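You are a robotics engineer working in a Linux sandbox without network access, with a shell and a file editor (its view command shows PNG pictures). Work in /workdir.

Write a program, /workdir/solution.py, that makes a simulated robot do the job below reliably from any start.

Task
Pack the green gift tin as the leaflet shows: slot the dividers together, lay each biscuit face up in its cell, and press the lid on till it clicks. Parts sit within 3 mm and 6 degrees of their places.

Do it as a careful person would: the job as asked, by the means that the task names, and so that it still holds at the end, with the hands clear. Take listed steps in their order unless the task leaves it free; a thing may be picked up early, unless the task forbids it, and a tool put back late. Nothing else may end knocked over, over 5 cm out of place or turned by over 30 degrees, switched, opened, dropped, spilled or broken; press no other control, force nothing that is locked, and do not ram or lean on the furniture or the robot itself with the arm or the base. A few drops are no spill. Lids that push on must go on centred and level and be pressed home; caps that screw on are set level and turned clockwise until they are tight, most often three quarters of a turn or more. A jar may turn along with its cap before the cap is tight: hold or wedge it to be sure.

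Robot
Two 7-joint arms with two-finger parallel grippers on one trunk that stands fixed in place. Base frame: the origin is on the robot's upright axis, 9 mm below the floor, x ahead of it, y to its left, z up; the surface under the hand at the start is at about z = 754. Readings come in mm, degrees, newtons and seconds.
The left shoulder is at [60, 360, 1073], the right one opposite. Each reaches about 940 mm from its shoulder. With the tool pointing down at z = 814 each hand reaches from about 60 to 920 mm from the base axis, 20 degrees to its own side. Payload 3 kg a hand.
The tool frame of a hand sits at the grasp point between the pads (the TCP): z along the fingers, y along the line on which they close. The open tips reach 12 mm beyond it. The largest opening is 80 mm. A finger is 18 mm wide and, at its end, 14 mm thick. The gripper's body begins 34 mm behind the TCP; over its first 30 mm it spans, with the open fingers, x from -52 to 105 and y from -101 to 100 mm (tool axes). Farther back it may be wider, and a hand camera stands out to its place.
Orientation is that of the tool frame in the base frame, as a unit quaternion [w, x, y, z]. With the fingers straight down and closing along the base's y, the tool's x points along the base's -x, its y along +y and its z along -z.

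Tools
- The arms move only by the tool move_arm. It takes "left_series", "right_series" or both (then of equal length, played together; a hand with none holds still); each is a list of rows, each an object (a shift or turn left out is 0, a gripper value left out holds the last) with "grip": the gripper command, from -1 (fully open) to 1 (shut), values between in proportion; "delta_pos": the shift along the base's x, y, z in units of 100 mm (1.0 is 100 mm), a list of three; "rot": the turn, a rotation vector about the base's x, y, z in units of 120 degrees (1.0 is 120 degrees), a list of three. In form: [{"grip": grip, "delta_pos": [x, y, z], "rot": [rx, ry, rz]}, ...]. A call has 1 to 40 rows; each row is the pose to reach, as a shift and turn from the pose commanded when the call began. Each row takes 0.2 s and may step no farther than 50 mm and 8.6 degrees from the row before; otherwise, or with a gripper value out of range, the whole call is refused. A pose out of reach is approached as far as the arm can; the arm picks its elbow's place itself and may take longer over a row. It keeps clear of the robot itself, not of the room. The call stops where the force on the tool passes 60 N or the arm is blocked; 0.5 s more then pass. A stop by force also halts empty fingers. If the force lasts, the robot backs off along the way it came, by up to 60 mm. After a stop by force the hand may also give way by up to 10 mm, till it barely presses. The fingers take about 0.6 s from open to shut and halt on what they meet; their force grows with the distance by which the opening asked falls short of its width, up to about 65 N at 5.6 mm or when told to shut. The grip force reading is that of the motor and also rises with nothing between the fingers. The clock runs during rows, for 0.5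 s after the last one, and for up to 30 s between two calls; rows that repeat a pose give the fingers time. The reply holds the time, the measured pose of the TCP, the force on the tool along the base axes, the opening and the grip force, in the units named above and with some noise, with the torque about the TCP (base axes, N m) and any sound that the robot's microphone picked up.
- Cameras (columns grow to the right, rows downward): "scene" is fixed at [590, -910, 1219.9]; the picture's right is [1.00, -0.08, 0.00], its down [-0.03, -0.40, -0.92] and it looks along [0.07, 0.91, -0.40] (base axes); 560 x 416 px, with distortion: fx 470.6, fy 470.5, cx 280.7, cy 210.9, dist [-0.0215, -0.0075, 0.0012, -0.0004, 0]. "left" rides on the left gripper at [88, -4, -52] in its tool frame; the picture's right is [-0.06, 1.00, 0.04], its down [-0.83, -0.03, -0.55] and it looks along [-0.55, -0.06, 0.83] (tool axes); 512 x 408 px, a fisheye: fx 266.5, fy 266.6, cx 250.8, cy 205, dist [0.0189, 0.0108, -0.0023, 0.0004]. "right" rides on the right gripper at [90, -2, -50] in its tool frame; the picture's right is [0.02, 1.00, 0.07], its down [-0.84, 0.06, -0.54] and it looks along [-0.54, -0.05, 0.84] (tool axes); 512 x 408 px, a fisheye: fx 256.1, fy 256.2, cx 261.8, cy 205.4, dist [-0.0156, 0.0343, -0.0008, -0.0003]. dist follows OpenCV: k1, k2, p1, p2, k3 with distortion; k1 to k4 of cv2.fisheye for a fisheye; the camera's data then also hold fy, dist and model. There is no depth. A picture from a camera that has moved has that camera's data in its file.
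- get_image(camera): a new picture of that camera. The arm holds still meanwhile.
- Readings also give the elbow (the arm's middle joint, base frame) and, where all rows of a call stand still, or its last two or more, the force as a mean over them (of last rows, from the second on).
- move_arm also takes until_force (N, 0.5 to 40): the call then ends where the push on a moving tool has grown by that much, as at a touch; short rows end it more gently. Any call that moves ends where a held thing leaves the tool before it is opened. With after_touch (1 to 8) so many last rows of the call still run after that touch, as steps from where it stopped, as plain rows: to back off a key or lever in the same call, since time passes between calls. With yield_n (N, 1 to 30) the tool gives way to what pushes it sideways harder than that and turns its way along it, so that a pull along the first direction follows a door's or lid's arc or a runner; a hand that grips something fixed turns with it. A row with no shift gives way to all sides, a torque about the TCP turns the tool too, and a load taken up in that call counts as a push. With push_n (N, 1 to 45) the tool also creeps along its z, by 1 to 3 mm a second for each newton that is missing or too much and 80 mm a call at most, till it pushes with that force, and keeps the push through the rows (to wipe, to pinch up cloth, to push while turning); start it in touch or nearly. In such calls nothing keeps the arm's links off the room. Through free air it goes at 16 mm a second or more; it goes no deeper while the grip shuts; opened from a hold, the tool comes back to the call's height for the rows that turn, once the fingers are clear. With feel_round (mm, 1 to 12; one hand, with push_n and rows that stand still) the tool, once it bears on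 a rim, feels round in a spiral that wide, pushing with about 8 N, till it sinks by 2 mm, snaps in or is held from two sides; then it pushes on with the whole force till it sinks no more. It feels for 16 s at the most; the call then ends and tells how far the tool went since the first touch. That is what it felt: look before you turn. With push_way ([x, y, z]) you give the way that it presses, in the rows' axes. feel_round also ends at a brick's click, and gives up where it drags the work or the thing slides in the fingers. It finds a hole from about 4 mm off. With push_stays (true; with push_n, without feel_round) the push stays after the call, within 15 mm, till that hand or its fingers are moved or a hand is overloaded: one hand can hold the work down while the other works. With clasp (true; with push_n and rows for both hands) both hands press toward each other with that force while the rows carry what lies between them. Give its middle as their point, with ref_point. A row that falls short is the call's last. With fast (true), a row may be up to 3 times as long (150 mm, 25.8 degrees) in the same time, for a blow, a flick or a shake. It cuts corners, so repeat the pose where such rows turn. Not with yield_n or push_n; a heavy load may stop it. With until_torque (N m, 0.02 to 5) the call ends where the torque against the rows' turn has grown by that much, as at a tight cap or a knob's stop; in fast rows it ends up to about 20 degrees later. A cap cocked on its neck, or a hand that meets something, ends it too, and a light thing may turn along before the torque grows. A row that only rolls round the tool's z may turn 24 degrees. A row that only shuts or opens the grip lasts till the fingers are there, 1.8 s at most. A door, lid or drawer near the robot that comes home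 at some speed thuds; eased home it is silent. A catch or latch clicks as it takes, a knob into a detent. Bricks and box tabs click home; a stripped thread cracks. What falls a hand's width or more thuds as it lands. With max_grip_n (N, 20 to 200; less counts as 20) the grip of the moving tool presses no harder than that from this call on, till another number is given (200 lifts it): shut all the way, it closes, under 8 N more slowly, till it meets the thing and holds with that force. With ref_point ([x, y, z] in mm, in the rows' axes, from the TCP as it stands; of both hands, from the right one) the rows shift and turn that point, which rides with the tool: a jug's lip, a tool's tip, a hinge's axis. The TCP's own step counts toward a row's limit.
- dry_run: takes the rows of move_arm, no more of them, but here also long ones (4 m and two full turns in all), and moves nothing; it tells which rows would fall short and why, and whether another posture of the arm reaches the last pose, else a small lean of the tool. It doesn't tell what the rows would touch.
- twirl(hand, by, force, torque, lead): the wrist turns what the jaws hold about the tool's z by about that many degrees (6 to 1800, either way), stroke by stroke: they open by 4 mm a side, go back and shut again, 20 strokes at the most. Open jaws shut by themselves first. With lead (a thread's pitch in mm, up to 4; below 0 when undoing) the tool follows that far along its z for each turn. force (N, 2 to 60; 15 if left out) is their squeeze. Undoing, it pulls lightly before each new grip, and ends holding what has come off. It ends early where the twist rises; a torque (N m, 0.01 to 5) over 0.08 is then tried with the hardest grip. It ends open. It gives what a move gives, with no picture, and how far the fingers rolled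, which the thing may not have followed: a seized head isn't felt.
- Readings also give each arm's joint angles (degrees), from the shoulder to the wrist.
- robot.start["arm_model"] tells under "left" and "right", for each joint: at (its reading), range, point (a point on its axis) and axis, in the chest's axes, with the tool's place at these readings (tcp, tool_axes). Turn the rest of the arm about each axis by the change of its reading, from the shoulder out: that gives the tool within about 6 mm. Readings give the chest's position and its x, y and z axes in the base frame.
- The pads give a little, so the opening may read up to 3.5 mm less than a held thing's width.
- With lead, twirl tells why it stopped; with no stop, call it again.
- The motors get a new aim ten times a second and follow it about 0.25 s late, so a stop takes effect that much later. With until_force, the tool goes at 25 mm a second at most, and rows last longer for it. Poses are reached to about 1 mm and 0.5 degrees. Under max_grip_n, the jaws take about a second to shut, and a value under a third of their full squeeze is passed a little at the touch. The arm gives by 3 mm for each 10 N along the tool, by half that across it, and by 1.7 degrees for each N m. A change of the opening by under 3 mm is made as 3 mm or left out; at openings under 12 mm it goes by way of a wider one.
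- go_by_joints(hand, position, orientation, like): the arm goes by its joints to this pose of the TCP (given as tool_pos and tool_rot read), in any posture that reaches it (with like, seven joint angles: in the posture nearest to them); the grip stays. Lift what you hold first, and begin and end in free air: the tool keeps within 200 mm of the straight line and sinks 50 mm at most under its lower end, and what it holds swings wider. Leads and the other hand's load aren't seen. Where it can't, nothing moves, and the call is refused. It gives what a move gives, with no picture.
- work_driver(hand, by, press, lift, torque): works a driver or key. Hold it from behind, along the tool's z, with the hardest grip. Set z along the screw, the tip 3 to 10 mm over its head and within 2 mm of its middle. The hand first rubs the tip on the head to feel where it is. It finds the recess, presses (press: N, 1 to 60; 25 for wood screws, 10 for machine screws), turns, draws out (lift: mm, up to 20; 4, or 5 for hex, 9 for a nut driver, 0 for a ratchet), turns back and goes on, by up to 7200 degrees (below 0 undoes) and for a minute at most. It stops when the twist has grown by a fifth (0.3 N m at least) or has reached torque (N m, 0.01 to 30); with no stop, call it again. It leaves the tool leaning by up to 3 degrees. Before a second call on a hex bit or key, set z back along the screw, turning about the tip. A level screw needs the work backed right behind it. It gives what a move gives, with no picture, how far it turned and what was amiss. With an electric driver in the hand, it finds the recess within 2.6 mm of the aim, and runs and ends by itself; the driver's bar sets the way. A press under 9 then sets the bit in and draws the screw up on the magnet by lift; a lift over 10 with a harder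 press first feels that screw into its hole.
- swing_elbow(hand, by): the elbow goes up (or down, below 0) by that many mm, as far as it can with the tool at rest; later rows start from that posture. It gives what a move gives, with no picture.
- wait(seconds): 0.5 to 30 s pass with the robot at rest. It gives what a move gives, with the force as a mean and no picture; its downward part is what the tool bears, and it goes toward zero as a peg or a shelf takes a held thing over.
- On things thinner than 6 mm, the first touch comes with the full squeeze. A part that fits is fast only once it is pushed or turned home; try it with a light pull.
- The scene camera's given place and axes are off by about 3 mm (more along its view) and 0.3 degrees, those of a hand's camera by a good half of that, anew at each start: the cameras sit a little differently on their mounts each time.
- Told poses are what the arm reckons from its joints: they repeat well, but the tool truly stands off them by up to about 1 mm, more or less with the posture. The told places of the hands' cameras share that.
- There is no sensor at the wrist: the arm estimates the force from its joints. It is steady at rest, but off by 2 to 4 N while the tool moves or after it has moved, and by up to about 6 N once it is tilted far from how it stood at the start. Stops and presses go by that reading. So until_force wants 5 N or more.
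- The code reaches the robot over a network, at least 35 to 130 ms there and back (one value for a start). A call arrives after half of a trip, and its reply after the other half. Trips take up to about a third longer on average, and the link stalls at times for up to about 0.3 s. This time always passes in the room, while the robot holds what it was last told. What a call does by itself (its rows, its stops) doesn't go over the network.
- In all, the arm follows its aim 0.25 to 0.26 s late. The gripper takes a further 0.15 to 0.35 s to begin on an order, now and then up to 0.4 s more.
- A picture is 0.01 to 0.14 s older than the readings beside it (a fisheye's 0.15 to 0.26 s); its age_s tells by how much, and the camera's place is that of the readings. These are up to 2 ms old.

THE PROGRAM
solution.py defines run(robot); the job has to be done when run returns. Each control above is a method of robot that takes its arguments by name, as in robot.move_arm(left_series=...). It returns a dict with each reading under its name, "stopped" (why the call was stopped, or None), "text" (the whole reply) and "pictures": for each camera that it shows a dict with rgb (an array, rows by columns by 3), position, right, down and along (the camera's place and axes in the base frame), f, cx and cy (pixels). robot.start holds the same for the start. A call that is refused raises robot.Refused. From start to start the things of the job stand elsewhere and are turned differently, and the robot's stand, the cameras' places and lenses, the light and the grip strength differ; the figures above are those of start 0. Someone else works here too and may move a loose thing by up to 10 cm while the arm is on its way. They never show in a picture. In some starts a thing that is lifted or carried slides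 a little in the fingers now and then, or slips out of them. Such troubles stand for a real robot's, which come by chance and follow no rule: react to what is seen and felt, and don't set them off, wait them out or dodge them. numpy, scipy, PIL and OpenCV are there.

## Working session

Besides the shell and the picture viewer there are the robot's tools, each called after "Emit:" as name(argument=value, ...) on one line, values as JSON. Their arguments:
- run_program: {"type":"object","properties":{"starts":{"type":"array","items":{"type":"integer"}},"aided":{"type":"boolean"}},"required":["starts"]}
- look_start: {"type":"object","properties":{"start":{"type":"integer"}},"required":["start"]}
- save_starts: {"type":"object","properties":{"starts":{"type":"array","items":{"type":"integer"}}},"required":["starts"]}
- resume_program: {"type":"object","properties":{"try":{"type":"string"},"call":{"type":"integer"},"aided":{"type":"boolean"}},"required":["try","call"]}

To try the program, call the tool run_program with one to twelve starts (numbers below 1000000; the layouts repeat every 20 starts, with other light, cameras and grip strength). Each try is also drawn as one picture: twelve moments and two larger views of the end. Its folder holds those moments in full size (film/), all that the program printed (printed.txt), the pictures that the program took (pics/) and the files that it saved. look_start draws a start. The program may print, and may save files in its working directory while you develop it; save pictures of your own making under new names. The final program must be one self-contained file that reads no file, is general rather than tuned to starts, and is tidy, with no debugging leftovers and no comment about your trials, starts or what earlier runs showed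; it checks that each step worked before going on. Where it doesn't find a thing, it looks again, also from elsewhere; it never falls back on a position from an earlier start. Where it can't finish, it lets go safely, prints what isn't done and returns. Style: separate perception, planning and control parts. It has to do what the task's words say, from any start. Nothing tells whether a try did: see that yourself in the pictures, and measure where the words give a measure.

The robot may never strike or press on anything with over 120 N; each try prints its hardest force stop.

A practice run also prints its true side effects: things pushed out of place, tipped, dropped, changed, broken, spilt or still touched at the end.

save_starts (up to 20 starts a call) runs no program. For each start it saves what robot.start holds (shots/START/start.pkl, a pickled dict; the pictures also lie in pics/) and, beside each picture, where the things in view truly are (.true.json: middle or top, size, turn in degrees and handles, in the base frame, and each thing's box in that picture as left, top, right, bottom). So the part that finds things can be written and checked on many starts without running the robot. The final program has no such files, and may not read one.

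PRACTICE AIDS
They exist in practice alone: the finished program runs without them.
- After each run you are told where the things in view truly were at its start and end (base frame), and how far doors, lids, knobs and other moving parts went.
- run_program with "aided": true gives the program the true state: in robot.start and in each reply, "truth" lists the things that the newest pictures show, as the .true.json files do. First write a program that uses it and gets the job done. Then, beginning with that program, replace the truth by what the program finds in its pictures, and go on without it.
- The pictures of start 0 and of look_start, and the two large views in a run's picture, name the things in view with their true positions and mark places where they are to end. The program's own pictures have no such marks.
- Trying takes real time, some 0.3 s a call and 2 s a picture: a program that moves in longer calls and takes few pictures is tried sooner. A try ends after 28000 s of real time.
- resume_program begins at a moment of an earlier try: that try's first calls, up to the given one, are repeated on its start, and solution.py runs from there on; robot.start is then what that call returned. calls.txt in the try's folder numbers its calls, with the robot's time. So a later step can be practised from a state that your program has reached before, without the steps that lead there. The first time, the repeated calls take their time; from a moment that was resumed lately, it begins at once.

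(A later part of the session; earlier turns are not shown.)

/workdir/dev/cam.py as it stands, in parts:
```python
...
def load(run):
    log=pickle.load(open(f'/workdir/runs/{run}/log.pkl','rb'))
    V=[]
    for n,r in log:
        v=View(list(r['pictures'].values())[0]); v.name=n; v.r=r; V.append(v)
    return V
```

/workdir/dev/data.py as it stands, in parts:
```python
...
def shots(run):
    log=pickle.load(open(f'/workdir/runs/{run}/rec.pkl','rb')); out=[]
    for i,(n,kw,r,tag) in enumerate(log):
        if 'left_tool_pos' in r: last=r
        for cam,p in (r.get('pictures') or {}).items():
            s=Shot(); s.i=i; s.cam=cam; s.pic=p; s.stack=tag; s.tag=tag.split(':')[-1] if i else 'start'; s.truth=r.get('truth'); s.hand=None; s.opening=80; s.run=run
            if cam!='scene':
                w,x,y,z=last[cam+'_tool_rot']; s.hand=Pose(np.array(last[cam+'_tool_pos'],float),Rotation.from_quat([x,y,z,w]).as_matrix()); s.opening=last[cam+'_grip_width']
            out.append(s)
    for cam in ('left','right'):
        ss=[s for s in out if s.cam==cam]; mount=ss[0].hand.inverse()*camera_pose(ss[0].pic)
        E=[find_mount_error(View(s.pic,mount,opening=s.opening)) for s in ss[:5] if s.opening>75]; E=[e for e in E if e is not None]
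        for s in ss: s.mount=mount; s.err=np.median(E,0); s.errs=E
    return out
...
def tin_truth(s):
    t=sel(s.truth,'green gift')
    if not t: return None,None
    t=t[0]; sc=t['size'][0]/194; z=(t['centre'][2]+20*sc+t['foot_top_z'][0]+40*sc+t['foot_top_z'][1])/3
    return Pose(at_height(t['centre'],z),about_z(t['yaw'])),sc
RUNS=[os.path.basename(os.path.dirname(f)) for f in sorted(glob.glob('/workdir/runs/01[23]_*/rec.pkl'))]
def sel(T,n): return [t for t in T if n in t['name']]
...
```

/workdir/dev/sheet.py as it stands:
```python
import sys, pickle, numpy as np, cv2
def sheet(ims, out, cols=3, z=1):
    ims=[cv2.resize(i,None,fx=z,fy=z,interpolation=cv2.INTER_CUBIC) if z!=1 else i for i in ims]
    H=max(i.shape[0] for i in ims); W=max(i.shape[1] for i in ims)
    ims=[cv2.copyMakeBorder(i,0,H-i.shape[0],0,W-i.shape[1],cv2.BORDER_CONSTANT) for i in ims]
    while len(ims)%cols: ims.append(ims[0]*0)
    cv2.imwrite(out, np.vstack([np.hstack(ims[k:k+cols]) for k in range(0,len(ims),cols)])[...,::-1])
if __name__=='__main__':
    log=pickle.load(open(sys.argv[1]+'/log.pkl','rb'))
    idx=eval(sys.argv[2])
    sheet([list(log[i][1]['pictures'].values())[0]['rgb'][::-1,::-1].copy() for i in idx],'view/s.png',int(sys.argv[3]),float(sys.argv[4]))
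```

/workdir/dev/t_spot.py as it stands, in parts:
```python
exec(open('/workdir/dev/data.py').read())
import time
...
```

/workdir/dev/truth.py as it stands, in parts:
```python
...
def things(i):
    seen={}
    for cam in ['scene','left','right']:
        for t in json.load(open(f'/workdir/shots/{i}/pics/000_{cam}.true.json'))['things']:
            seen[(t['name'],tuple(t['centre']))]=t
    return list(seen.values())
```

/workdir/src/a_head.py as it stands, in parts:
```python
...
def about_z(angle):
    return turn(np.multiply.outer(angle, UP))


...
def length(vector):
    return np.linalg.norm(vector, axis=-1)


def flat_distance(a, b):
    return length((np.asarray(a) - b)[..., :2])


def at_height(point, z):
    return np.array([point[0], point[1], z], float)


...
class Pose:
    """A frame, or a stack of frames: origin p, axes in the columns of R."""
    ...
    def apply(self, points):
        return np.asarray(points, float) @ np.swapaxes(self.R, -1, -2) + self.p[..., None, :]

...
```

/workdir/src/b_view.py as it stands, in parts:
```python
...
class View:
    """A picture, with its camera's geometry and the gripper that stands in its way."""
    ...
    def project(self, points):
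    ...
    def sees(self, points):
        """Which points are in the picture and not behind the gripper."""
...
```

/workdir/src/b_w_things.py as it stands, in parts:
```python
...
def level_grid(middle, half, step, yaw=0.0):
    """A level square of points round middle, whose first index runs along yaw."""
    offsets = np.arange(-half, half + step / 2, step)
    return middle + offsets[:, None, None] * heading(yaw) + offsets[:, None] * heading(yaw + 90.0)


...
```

View /workdir/view/a5.png

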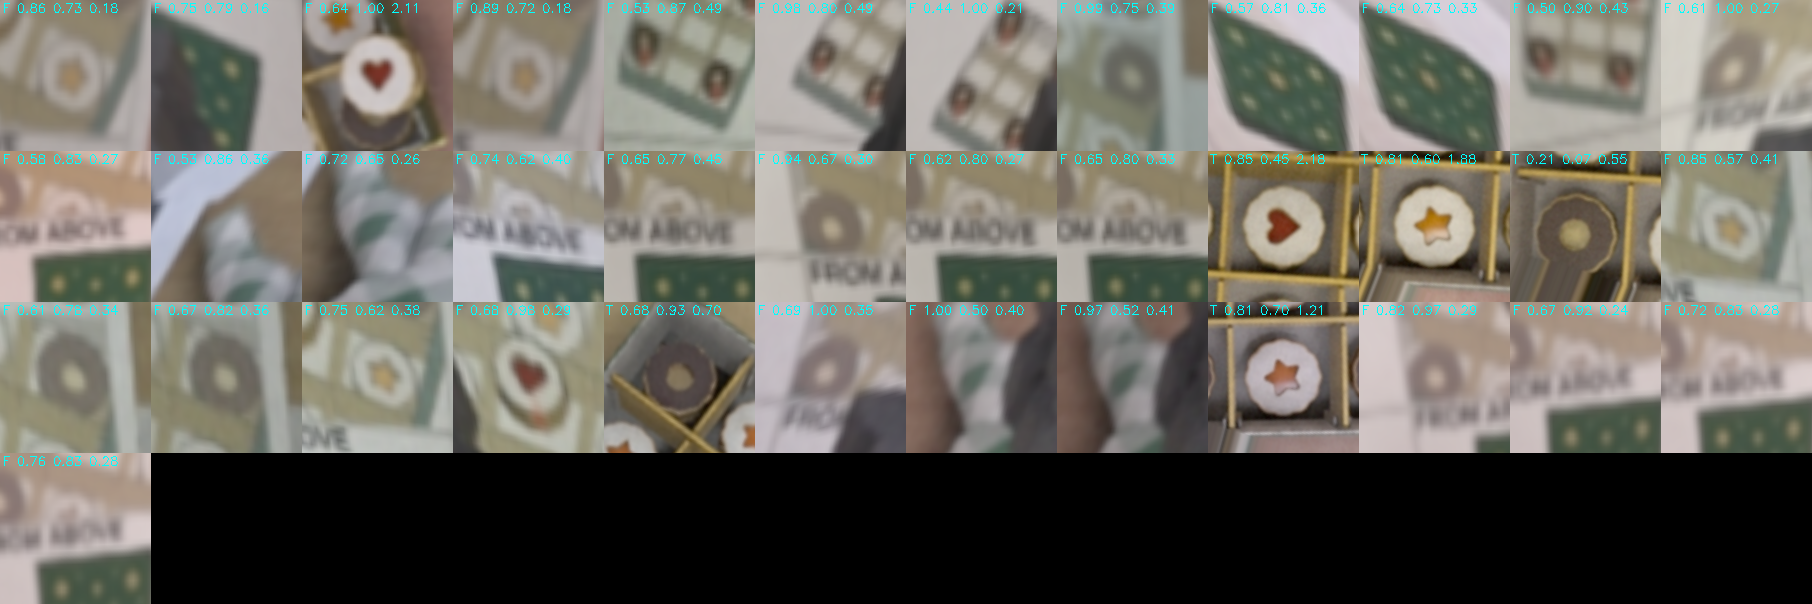

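```bash
cd /workdir && grep -h "tin moved" runs/01[23]*/notes.txt; grep -h "lid pressed" runs/01[23]*/notes.txt | cut -c1-260 | head -9; grep -h "] pressed" runs/013_start11[1459]/notes.txt | cut -c1-240 | head -8; cat > /tmp/l.py <<'E'
import json,glob,numpy as np
for k in range(20):
    T={}
    for f in glob.glob(f'/workdir/shots/{k}/pics/*.true.json')+glob.glob(f'/workdir/shots/{k}/*.true.json'):
        d=json.load(open(f)); d=d if isinstance(d,list) else d.get('things',d)
        for t in d: T[(t['name'],tuple(t.get('centre',t.get('top'))))]=t
    g=lambda n:[t for t in T.values() if n in t['name']]
    tin=g('green gift')[0]; c=np.array(tin['centre'][:2]); B=np.array([b['centre'][:2] for b in g('biscuit')]); lid=np.array(g('lid')[0]['centre'][:2])
    dl=lambda p:np.linalg.norm(p-[60,360],axis=-1).round(); dr=lambda p:np.linalg.norm(p-[60,-360],axis=-1).round()
    print(k,'tin',c,tin['yaw'],dl(c),dr(c),'tray',g('tray')[0]['centre'][:2],'B L',dl(B).min(),dl(B).max(),'R',dr(B).min(),dr(B).max(),'lid',lid,dl(lid),'board',g('board')[0]['centre'][:2],g('board')[0]['size'][:2],g('board')[0]['yaw'])
E
python3 /tmp/l.py
```

```text
[27] tin moved [-48.83  10.83   0.  ] [  0.83   0.17 -20.  ] -88.0
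[27] tin moved [-80.63  21.44   0.  ] [ -0.37  -0.44 -21.47] 83.0
[27] tin moved [-36.21   9.82   0.  ] [  0.21   0.18 -19.35] 85.0
[316] lid pressed [-1.23 -0.76 -6.3 ] 14.5:-0 10.3:-2 8.1:2 5.2:0 3.0:6 2.9:13 2.9:17 2.6:24 1.8:27 -1.5:24 -4.8:25 -6.3:31snap
[291] lid pressed [ 1.6  -0.5   8.87] 16.4:3 16.3:7 16.2:11 15.7:16 15.2:21 14.4:26 11.5:28 10.0:32 8.9:36crash
[310] lid pressed [-1.5 -1.3 -6.3] 14.2:-0 10.9:-1 7.9:0 5.9:3 2.6:7 2.5:13 2.3:20 2.2:26 0.5:28 -6.3:24snap
[308] lid pressed [-0.95 -1.59  2.39] 14.4:2 11.5:3 8.8:4 6.5:6 4.6:8 4.1:12 4.0:18 3.9:22 3.8:28 3.7:33 3.6:39 2.4:42snap
[282] lid pressed [-0.69 -0.61  2.82] 15.1:1 10.7:0 8.1:1 7.0:6 4.3:8 4.2:12 4.1:18 4.0:23 3.9:29 2.8:32snap
[303] lid pressed [-0.55  0.23 -6.96] 14.5:0 11.3:0 7.2:-0 4.3:-0 2.7:5 2.7:13 2.5:22 1.7:28 -0.3:31 -1.4:33 -7.0:33snap
[294] lid pressed [ 0.15 -0.39  0.49] 14.2:-0 10.1:0 7.3:-0 2.9:-0 1.5:3 1.5:7 1.4:12 0.5:18snap
[402] lid pressed [-1.45 -0.9   1.72] 14.6:0 11.6:1 8.4:2 5.6:4 4.3:8 2.9:13 2.8:17 1.7:23snap
[324] lid pressed [0.08 0.6  1.16] 14.4:-0 11.0:0 7.1:-0 3.1:-0 2.2:4 2.1:10 2.1:16 2.0:22 1.9:29 1.9:34 1.2:42snap
[51] pressed [-0.09  0.46 -0.15] 40.5:0 36.9:-0 32.9:-0 29.3:-1 26.4:-0 22.6:-0 20.7:3 15.4:2 12.5:2 9.7:2 5.8:2 1.3:1 -0.0:4 -0.1:15 []
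[82] pressed [ 0.27 -0.6  -0.25] 39.7:-0 36.2:-1 32.9:-0 29.2:-0 25.1:-1 22.2:-0 19.6:2 15.0:1 11.6:3 8.9:2 4.6:2 1.6:2 0.2:5 -0.0:8 -0.1:13 []
[114] pressed [-0.04 -0.11 -0.45] 39.8:0 35.9:1 32.4:1 28.9:1 25.2:0 22.0:0 19.4:1 15.2:2 11.8:1 9.0:1 4.6:1 1.5:2 -0.4:6 -0.4:10 -0.4:18 []
[143] pressed [-0.1  -0.07 -0.15] 39.4:1 36.5:1 32.4:1 29.7:1 26.1:2 22.4:2 19.0:2 15.7:3 12.2:3 8.2:3 4.8:3 1.5:4 -0.0:8 -0.1:14 []
[49] pressed [-0.82 -0.11  0.15] 43.9:1 40.7:1 36.5:1 33.7:0 30.0:2 26.8:2 23.3:2 19.6:3 15.8:3 12.6:3 9.1:2 5.4:3 1.8:2 0.1:5 0.1:10 0.1:16 []
[83] pressed [0.17 0.04 0.75] 43.1:1 40.2:0 36.7:-0 32.8:0 30.0:1 26.4:1 22.9:-0 19.2:-0 15.5:1 12.2:0 8.8:1 5.4:-1 2.0:-1 0.7:1 0.7:10 0.7:15 []
[119] pressed [0.49 0.52 0.15] 43.6:-1 39.2:-1 36.4:1 32.6:1 29.4:2 25.8:2 22.2:2 18.7:2 15.6:3 12.1:2 8.2:2 4.8:2 1.4:2 0.2:6 0.1:12 0.1:16 []
[153] pressed [-0.26  0.03  0.75] 43.3:1 40.2:-0 37.0:-0 32.5:-1 29.6:-0 26.2:1 22.8:2 19.1:0 15.9:0 12.8:0 8.5:0 5.0:1 1.6:1 0.8:6 0.6:10 0.7:16 []Traceback (most recent call last):
  File "/tmp/l.py", line 10, in <module>
    print(k,'tin',c,tin['yaw'],dl(c),dr(c),'tray',g('tray')[0]['centre'][:2],'B L',dl(B).min(),dl(B).max(),'R',dr(B).min(),dr(B).max(),'lid',lid,dl(lid),'board',g('board')[0]['centre'][:2],g('board')[0]['size'][:2],g('board')[0]['yaw'])
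                                                                                                                                                                 ~~~~~~~~~~^^^
IndexError: list index out of range
```

```bash
cd /workdir && sed -i "s/,'board'.*$/,'card',[dl(np.array(t['centre'][:2])) for t in g('card div')][:1])/" /tmp/l.py && python3 /tmp/l.py | sed 's/np.float64//;s/\.0//g'
```

```text
0 tin [783.  23.] -88 798 818 tray [724, -285] B L 805 1069 R 574 777 lid [844. 407.] 785 card [(564)]Traceback (most recent call last):
  File "/tmp/l.py", line 10, in <module>
    print(k,'tin',c,tin['yaw'],dl(c),dr(c),'tray',g('tray')[0]['centre'][:2],'B L',dl(B).min(),dl(B).max(),'R',dr(B).min(),dr(B).max(),'lid',lid,dl(lid),'card',[dl(np.array(t['centre'][:2])) for t in g('card div')][:1])
                                                  ~~~~~~~~~^^^
IndexError: list index out of range
```

```bash
cd /workdir && cat dev/truth.py; ls shots | tr '\n' ' '; sed -i "s/'tray',g('tray')\[0\]\['centre'\]\[:2\],//" /tmp/l.py; python3 /tmp/l.py 2>&1 | sed 's/np.float64//;s/\.0//g'
```

```text
import json
def things(i):
    seen={}
    for cam in ['scene','left','right']:
        for t in json.load(open(f'/workdir/shots/{i}/pics/000_{cam}.true.json'))['things']:
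            seen[(t['name'],tuple(t['centre']))]=t
    return list(seen.values())
0 1 10 1018 11 12 123456 13 14 15 16 17 18 19 2 20 21 22 25 3 38 4 40 5 5005 6 7 777 8 9 0 tin [783.  23.] -88 798 818 B L 805 1069 R 574 777 lid [844. 407.] 785 card [(564)]
1 tin [636. -17.] -159 688 670 B L 787 1021 R 479 665 lid [705. 242.] 656 card [(446)]
2 tin [608. 167.] -36 581 760 B L 634 888 R 463 678 lid [781. 521.] 739 card [(432)]
3 tin [664. -46.] 29 728 681 B L 786 1017 R 438 654 lid [815. 361.] 755 card [(492)]
4 tin [758. 178.] 26 721 881 B L 754 995 R 660 874 lid [819. 586.] 792 card [(521)]
5 tin [780. -52.] 83 830 783 B L 902 1118 R 525 730 lid [904. 331.] 844 card [(567)]
6 tin [662. -14.] 14 709 694 B L 777 1009 R 474 684 lid [707. 254.] 656 card [(432)]
7 tin [558. 169.] 0 533 727 B L 632 861 R 479 717 lid [622. 486.] 576 card [(354)]
8 tin [674.   1.] -165 711 712 B L 733 1002 R 480 681 lid [719. 442.] 664 card [(407)]
9 tin [718.  81.] 120 715 792 B L 730 967 R 502 735 lid [660. 359.] 600 card [(393)]
10 tin [760. 107.] 86 744 841 B L 759 1037 R 510 742 lid [783. 424.] 726 card [(458)]
11 tin [661.  92.] -100 658 752 B L 753 982 R 532 721 lid [825. 455.] 771 card [(461)]
12 tin [698. 232.] -101 651 870 B L 675 890 R 545 752 lid [660. 513.] 619 card [(414)]
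13 tin [601. -67.] 168 689 615 B L 788 1004 R 407 644 lid [762. 342.] 702 card [(444)]
14 tin [722.  47.] -93 732 777 B L 748 994 R 469 692 lid [806. 339.] 746 card [(508)]
15 tin [641. -51.] -92 712 658 B L 751 992 R 426 633 lid [721. 293.] 664 card [(413)]
16 tin [622.  94.] 143 622 722 B L 697 911 R 480 701 lid [843. 398.] 784 card [(485)]
17 tin [714. 161.] -89 684 836 B L 615 858 R 501 717 lid [717. 480.] 668 card [(411)]
18 tin [ 747. -183.] -89 876 709 B L 908 1127 R 520 717 lid [861. 212.] 815 card [(548)]
19 tin [738. -37.] 85 786 751 B L 834 1083 R 499 705 lid [756. 274.] 701 card [(489)]
```

```bash
cd /workdir && ls runs/009_start18 && cat > /tmp/v6.py <<'E'
exec(open('/workdir/dev/data.py').read())
from truth import things
ims=[]
for k in (0,4,5,10,12,17,18,19):
    st=pickle.load(open(f'/workdir/shots/{k}/start.pkl','rb')); t=sel(things(k),'green gift')[0]; z0=t['foot_top_z'][0]; c=at_height(t['centre'],z0)
    G=level_grid(c-[60,0,0],340,1.5)[::-1,::-1]; out=np.zeros(G.shape); best=np.full(G.shape[:2],1e9)
    for cam in ('scene','left','right'):
        v=View(st['pictures'][cam]); 
        if cam!='scene':
            w,x,y,z=st[cam+'_tool_rot']; v.hand=Pose(np.array(st[cam+'_tool_pos'],float),Rotation.from_quat([x,y,z,w]).as_matrix())
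        d=np.where(v.sees(G),length(G-v.camera.p),1e10); m=d<best; out[m]=(v.at(v.project(G))-15)[m]; best=np.minimum(best,d)
    im=(255*(out.clip(0)/255)**.7).astype(np.uint8).copy()
    q=c.copy()
    while flat_distance(q,[60,360,0])>760 or flat_distance(q,[60,-360,0])>790: q[0]-=2
    P=Pose(q,about_z(t['yaw'])).apply(np.array([[1,1,0],[1,-1,0],[-1,-1,0],[-1,1,0]])*t['size'][0]/2)
    cv2.polylines(im,[((G[0,0]-P)[:,1::-1]/1.5).astype(np.int32)],True,(255,0,0),1); cv2.putText(im,'%d: %d'%(k,c[0]-q[0]),(3,15),0,.6,(255,0,0),2); ims.append(im)
sheet(ims,'/workdir/view/a6.png',4)
E
python3 /tmp/v6.py
```

```text
calls.txt
film
film.png
notes.txt
pics
printed.txt
rec.pkl
solution.py
```

View /workdir/view/a6.png

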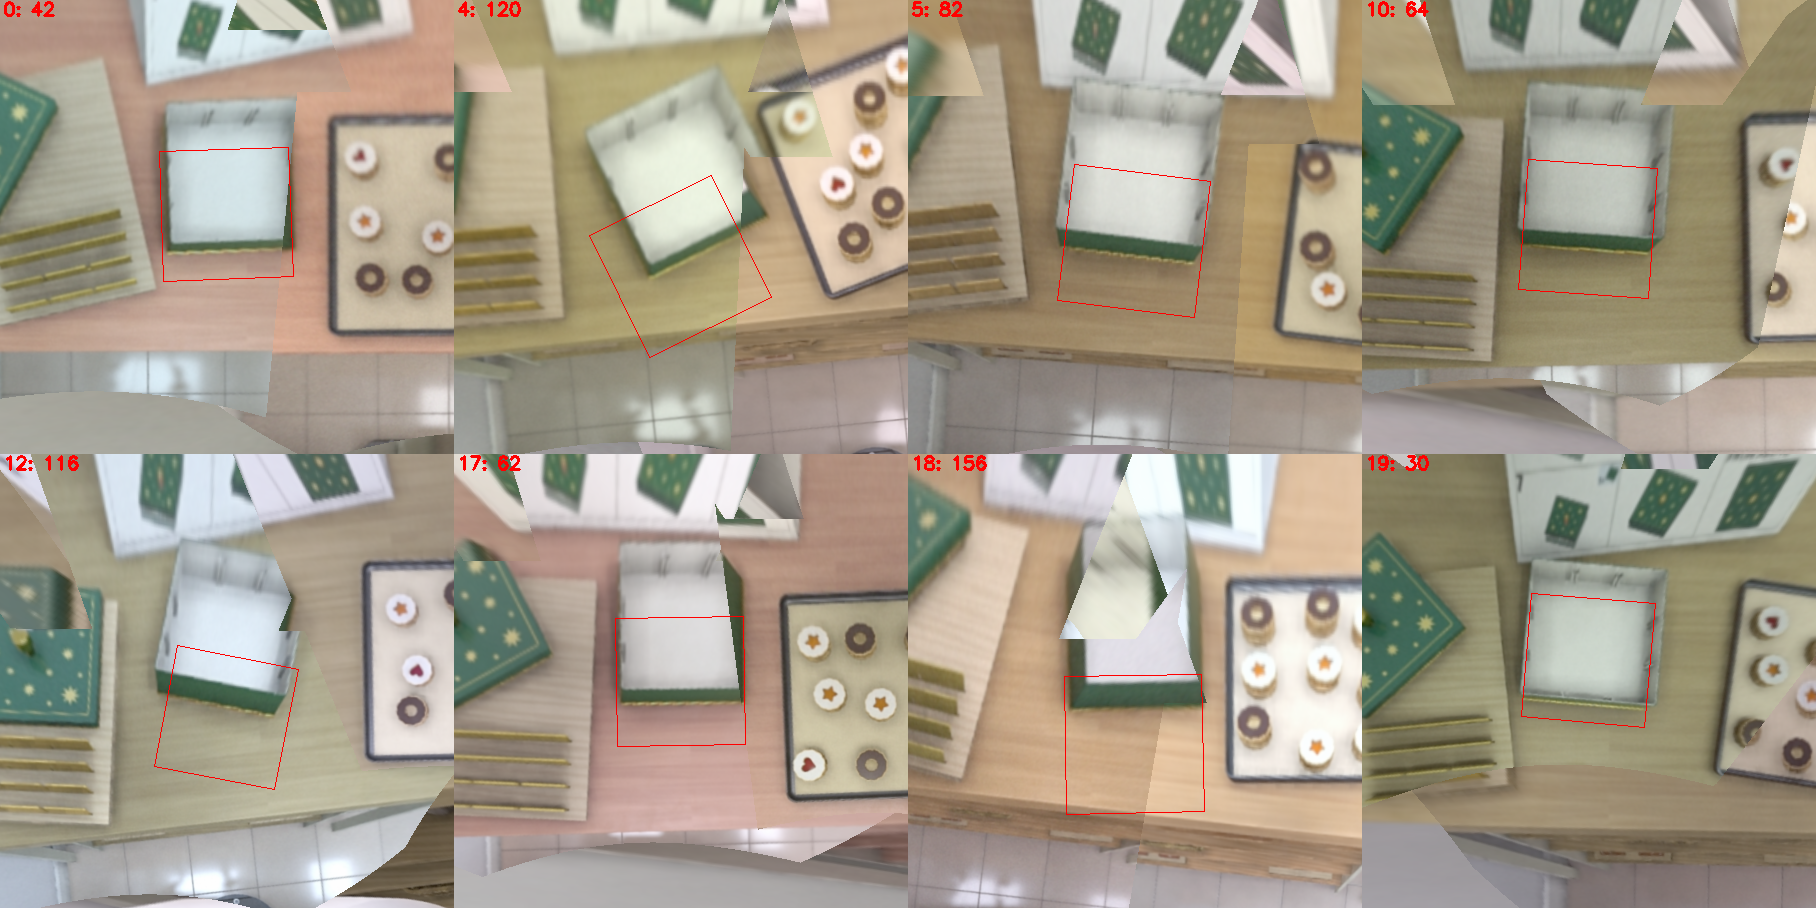

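```bash
cd /workdir && grep -n "max_grip_n=2[0-9][^0]" dev/*.py runs/00*/solution.py runs/01[01]*/solution.py | cut -c1-200; cat > /tmp/v7.py <<'E'
exec(open('/workdir/dev/data.py').read())
from truth import things
print(set(t['tilt'] for k in os.listdir('/workdir/shots') for t in sel(things(k),'biscuit')))
for run in RUNS:
    log=pickle.load(open(f'/workdir/runs/{run}/rec.pkl','rb')); sc=[t for l in log for t in sel(l[2].get('truth') or [],'green gift')][0]['size'][0]/194; o=[]
    for a,b in zip(log,log[1:]):
        if b[0]=='get_image' and b[3].endswith('b_grip'):
            side=b[1]['camera']; ask=40*(1-a[1][side+'_series'][0]['grip']); o.append('%.1f:%.0f'%(a[2][side+'_grip_width']-45.5*sc,a[2][side+'_grasp_force']))
    if o: print(run[-3:],'%.3f ask %.1f'%(sc,ask-45.5*sc),' '.join(o))
E
python3 /tmp/v7.py
```

```text
dev/ex2.py:32:        R.go(p,grip=1,hold=6,max_grip_n=20); rep(R,'grip'); R.go(p+[0,0,70])
runs/007_start6/solution.py:72:        R.go(p,grip=1,hold=6,max_grip_n=20); rep(R,'grip'); R.go(p+[0,0,70])
runs/008_start6/solution.py:72:        R.go(p,grip=1,hold=6,max_grip_n=20); rep(R,'grip'); R.go(p+[0,0,70])
runs/009_start18/solution.py:361:        A.move(g,step=12); A.settle(g,.6); A.set_opening(0,max_grip_n=20); i0=inhand(A,nearest(snap(A,'b_grip'),kind,p)); w=A.opening
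runs/009_start6/solution.py:361:        A.move(g,step=12); A.settle(g,.6); A.set_opening(0,max_grip_n=20); i0=inhand(A,nearest(snap(A,'b_grip'),kind,p)); w=A.opening
{0}
100 1.000 ask -2.2 -0.5:5 -0.5:4 -0.1:6 -0.1:5 -0.1:5 -0.5:4 -0.5:4 -0.1:6 -0.1:4
101 0.943 ask -2.2 -0.7:11 -0.7:10 -0.7:8 -0.7:8 -0.7:7 -0.3:8 -0.3:8 -0.3:8 -0.7:7
102 1.000 ask -2.2 -0.5:5 0.0:5 0.1:6 0.1:4 0.1:5 -0.3:4 0.1:5 0.0:4 -0.2:6 -0.1:5
103 1.005 ask -2.2 -0.6:12 -0.4:10 -0.6:8 -0.4:10 -0.4:9 -0.4:9 -0.6:8 -0.2:11 -0.2:10
104 1.052 ask -2.2 -0.5:6 -0.5:6 -0.7:8 -0.1:7 -0.5:7 -0.7:7 -0.5:6
107 0.964 ask -2.2 -0.8:11 -0.8:11 -0.8:14 -0.8:12 -0.8:9 -0.5:12 -0.5:16 -0.5:16 -0.5:12
109 0.928 ask -2.2 -0.9:10 -0.9:10 -0.5:14 -0.5:12 -0.5:14 -0.5:14 -0.5:15 -0.5:12 -0.5:12
111 0.985 ask -2.2 -0.3:14 -0.6:10 -0.6:14 -0.6:14 0.0:14 -0.3:14 -0.3:15 -0.3:9 -0.3:15
112 0.948 ask -2.2 -0.3:12 -0.3:14 -0.3:19 -0.6:10 -0.3:18 -0.6:12 -0.3:14 -3.3:0 -3.3:0
114 1.077 ask -2.2 -0.3:10 -0.6:10 -0.3:9 -0.0:10 -0.3:10 -0.3:10 -0.0:10 -0.6:10 -0.3:10
115 1.052 ask -2.2 -0.7:10 -0.2:10 -0.2:13 -0.2:12 -0.2:11 -0.2:14 -0.4:12 -0.7:12 -0.4:9
116 0.938 ask -2.2 -0.6:11 -0.3:15 -0.8:15 -0.5:15 -0.6:14 -0.6:10 -0.6:15 -0.5:15 -0.6:10
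117 0.990 ask -2.2 -0.2:10 -0.5:15 -0.5:15 -0.5:16 -0.2:16 -0.2:16 -0.2:16 -0.5:10 -0.2:16
119 0.959 ask -2.2 -0.3:9 -0.3:8 -0.0:9 -0.0:10 -0.0:10 -0.3:7 -0.0:10 -0.3:7 -0.0:10
```

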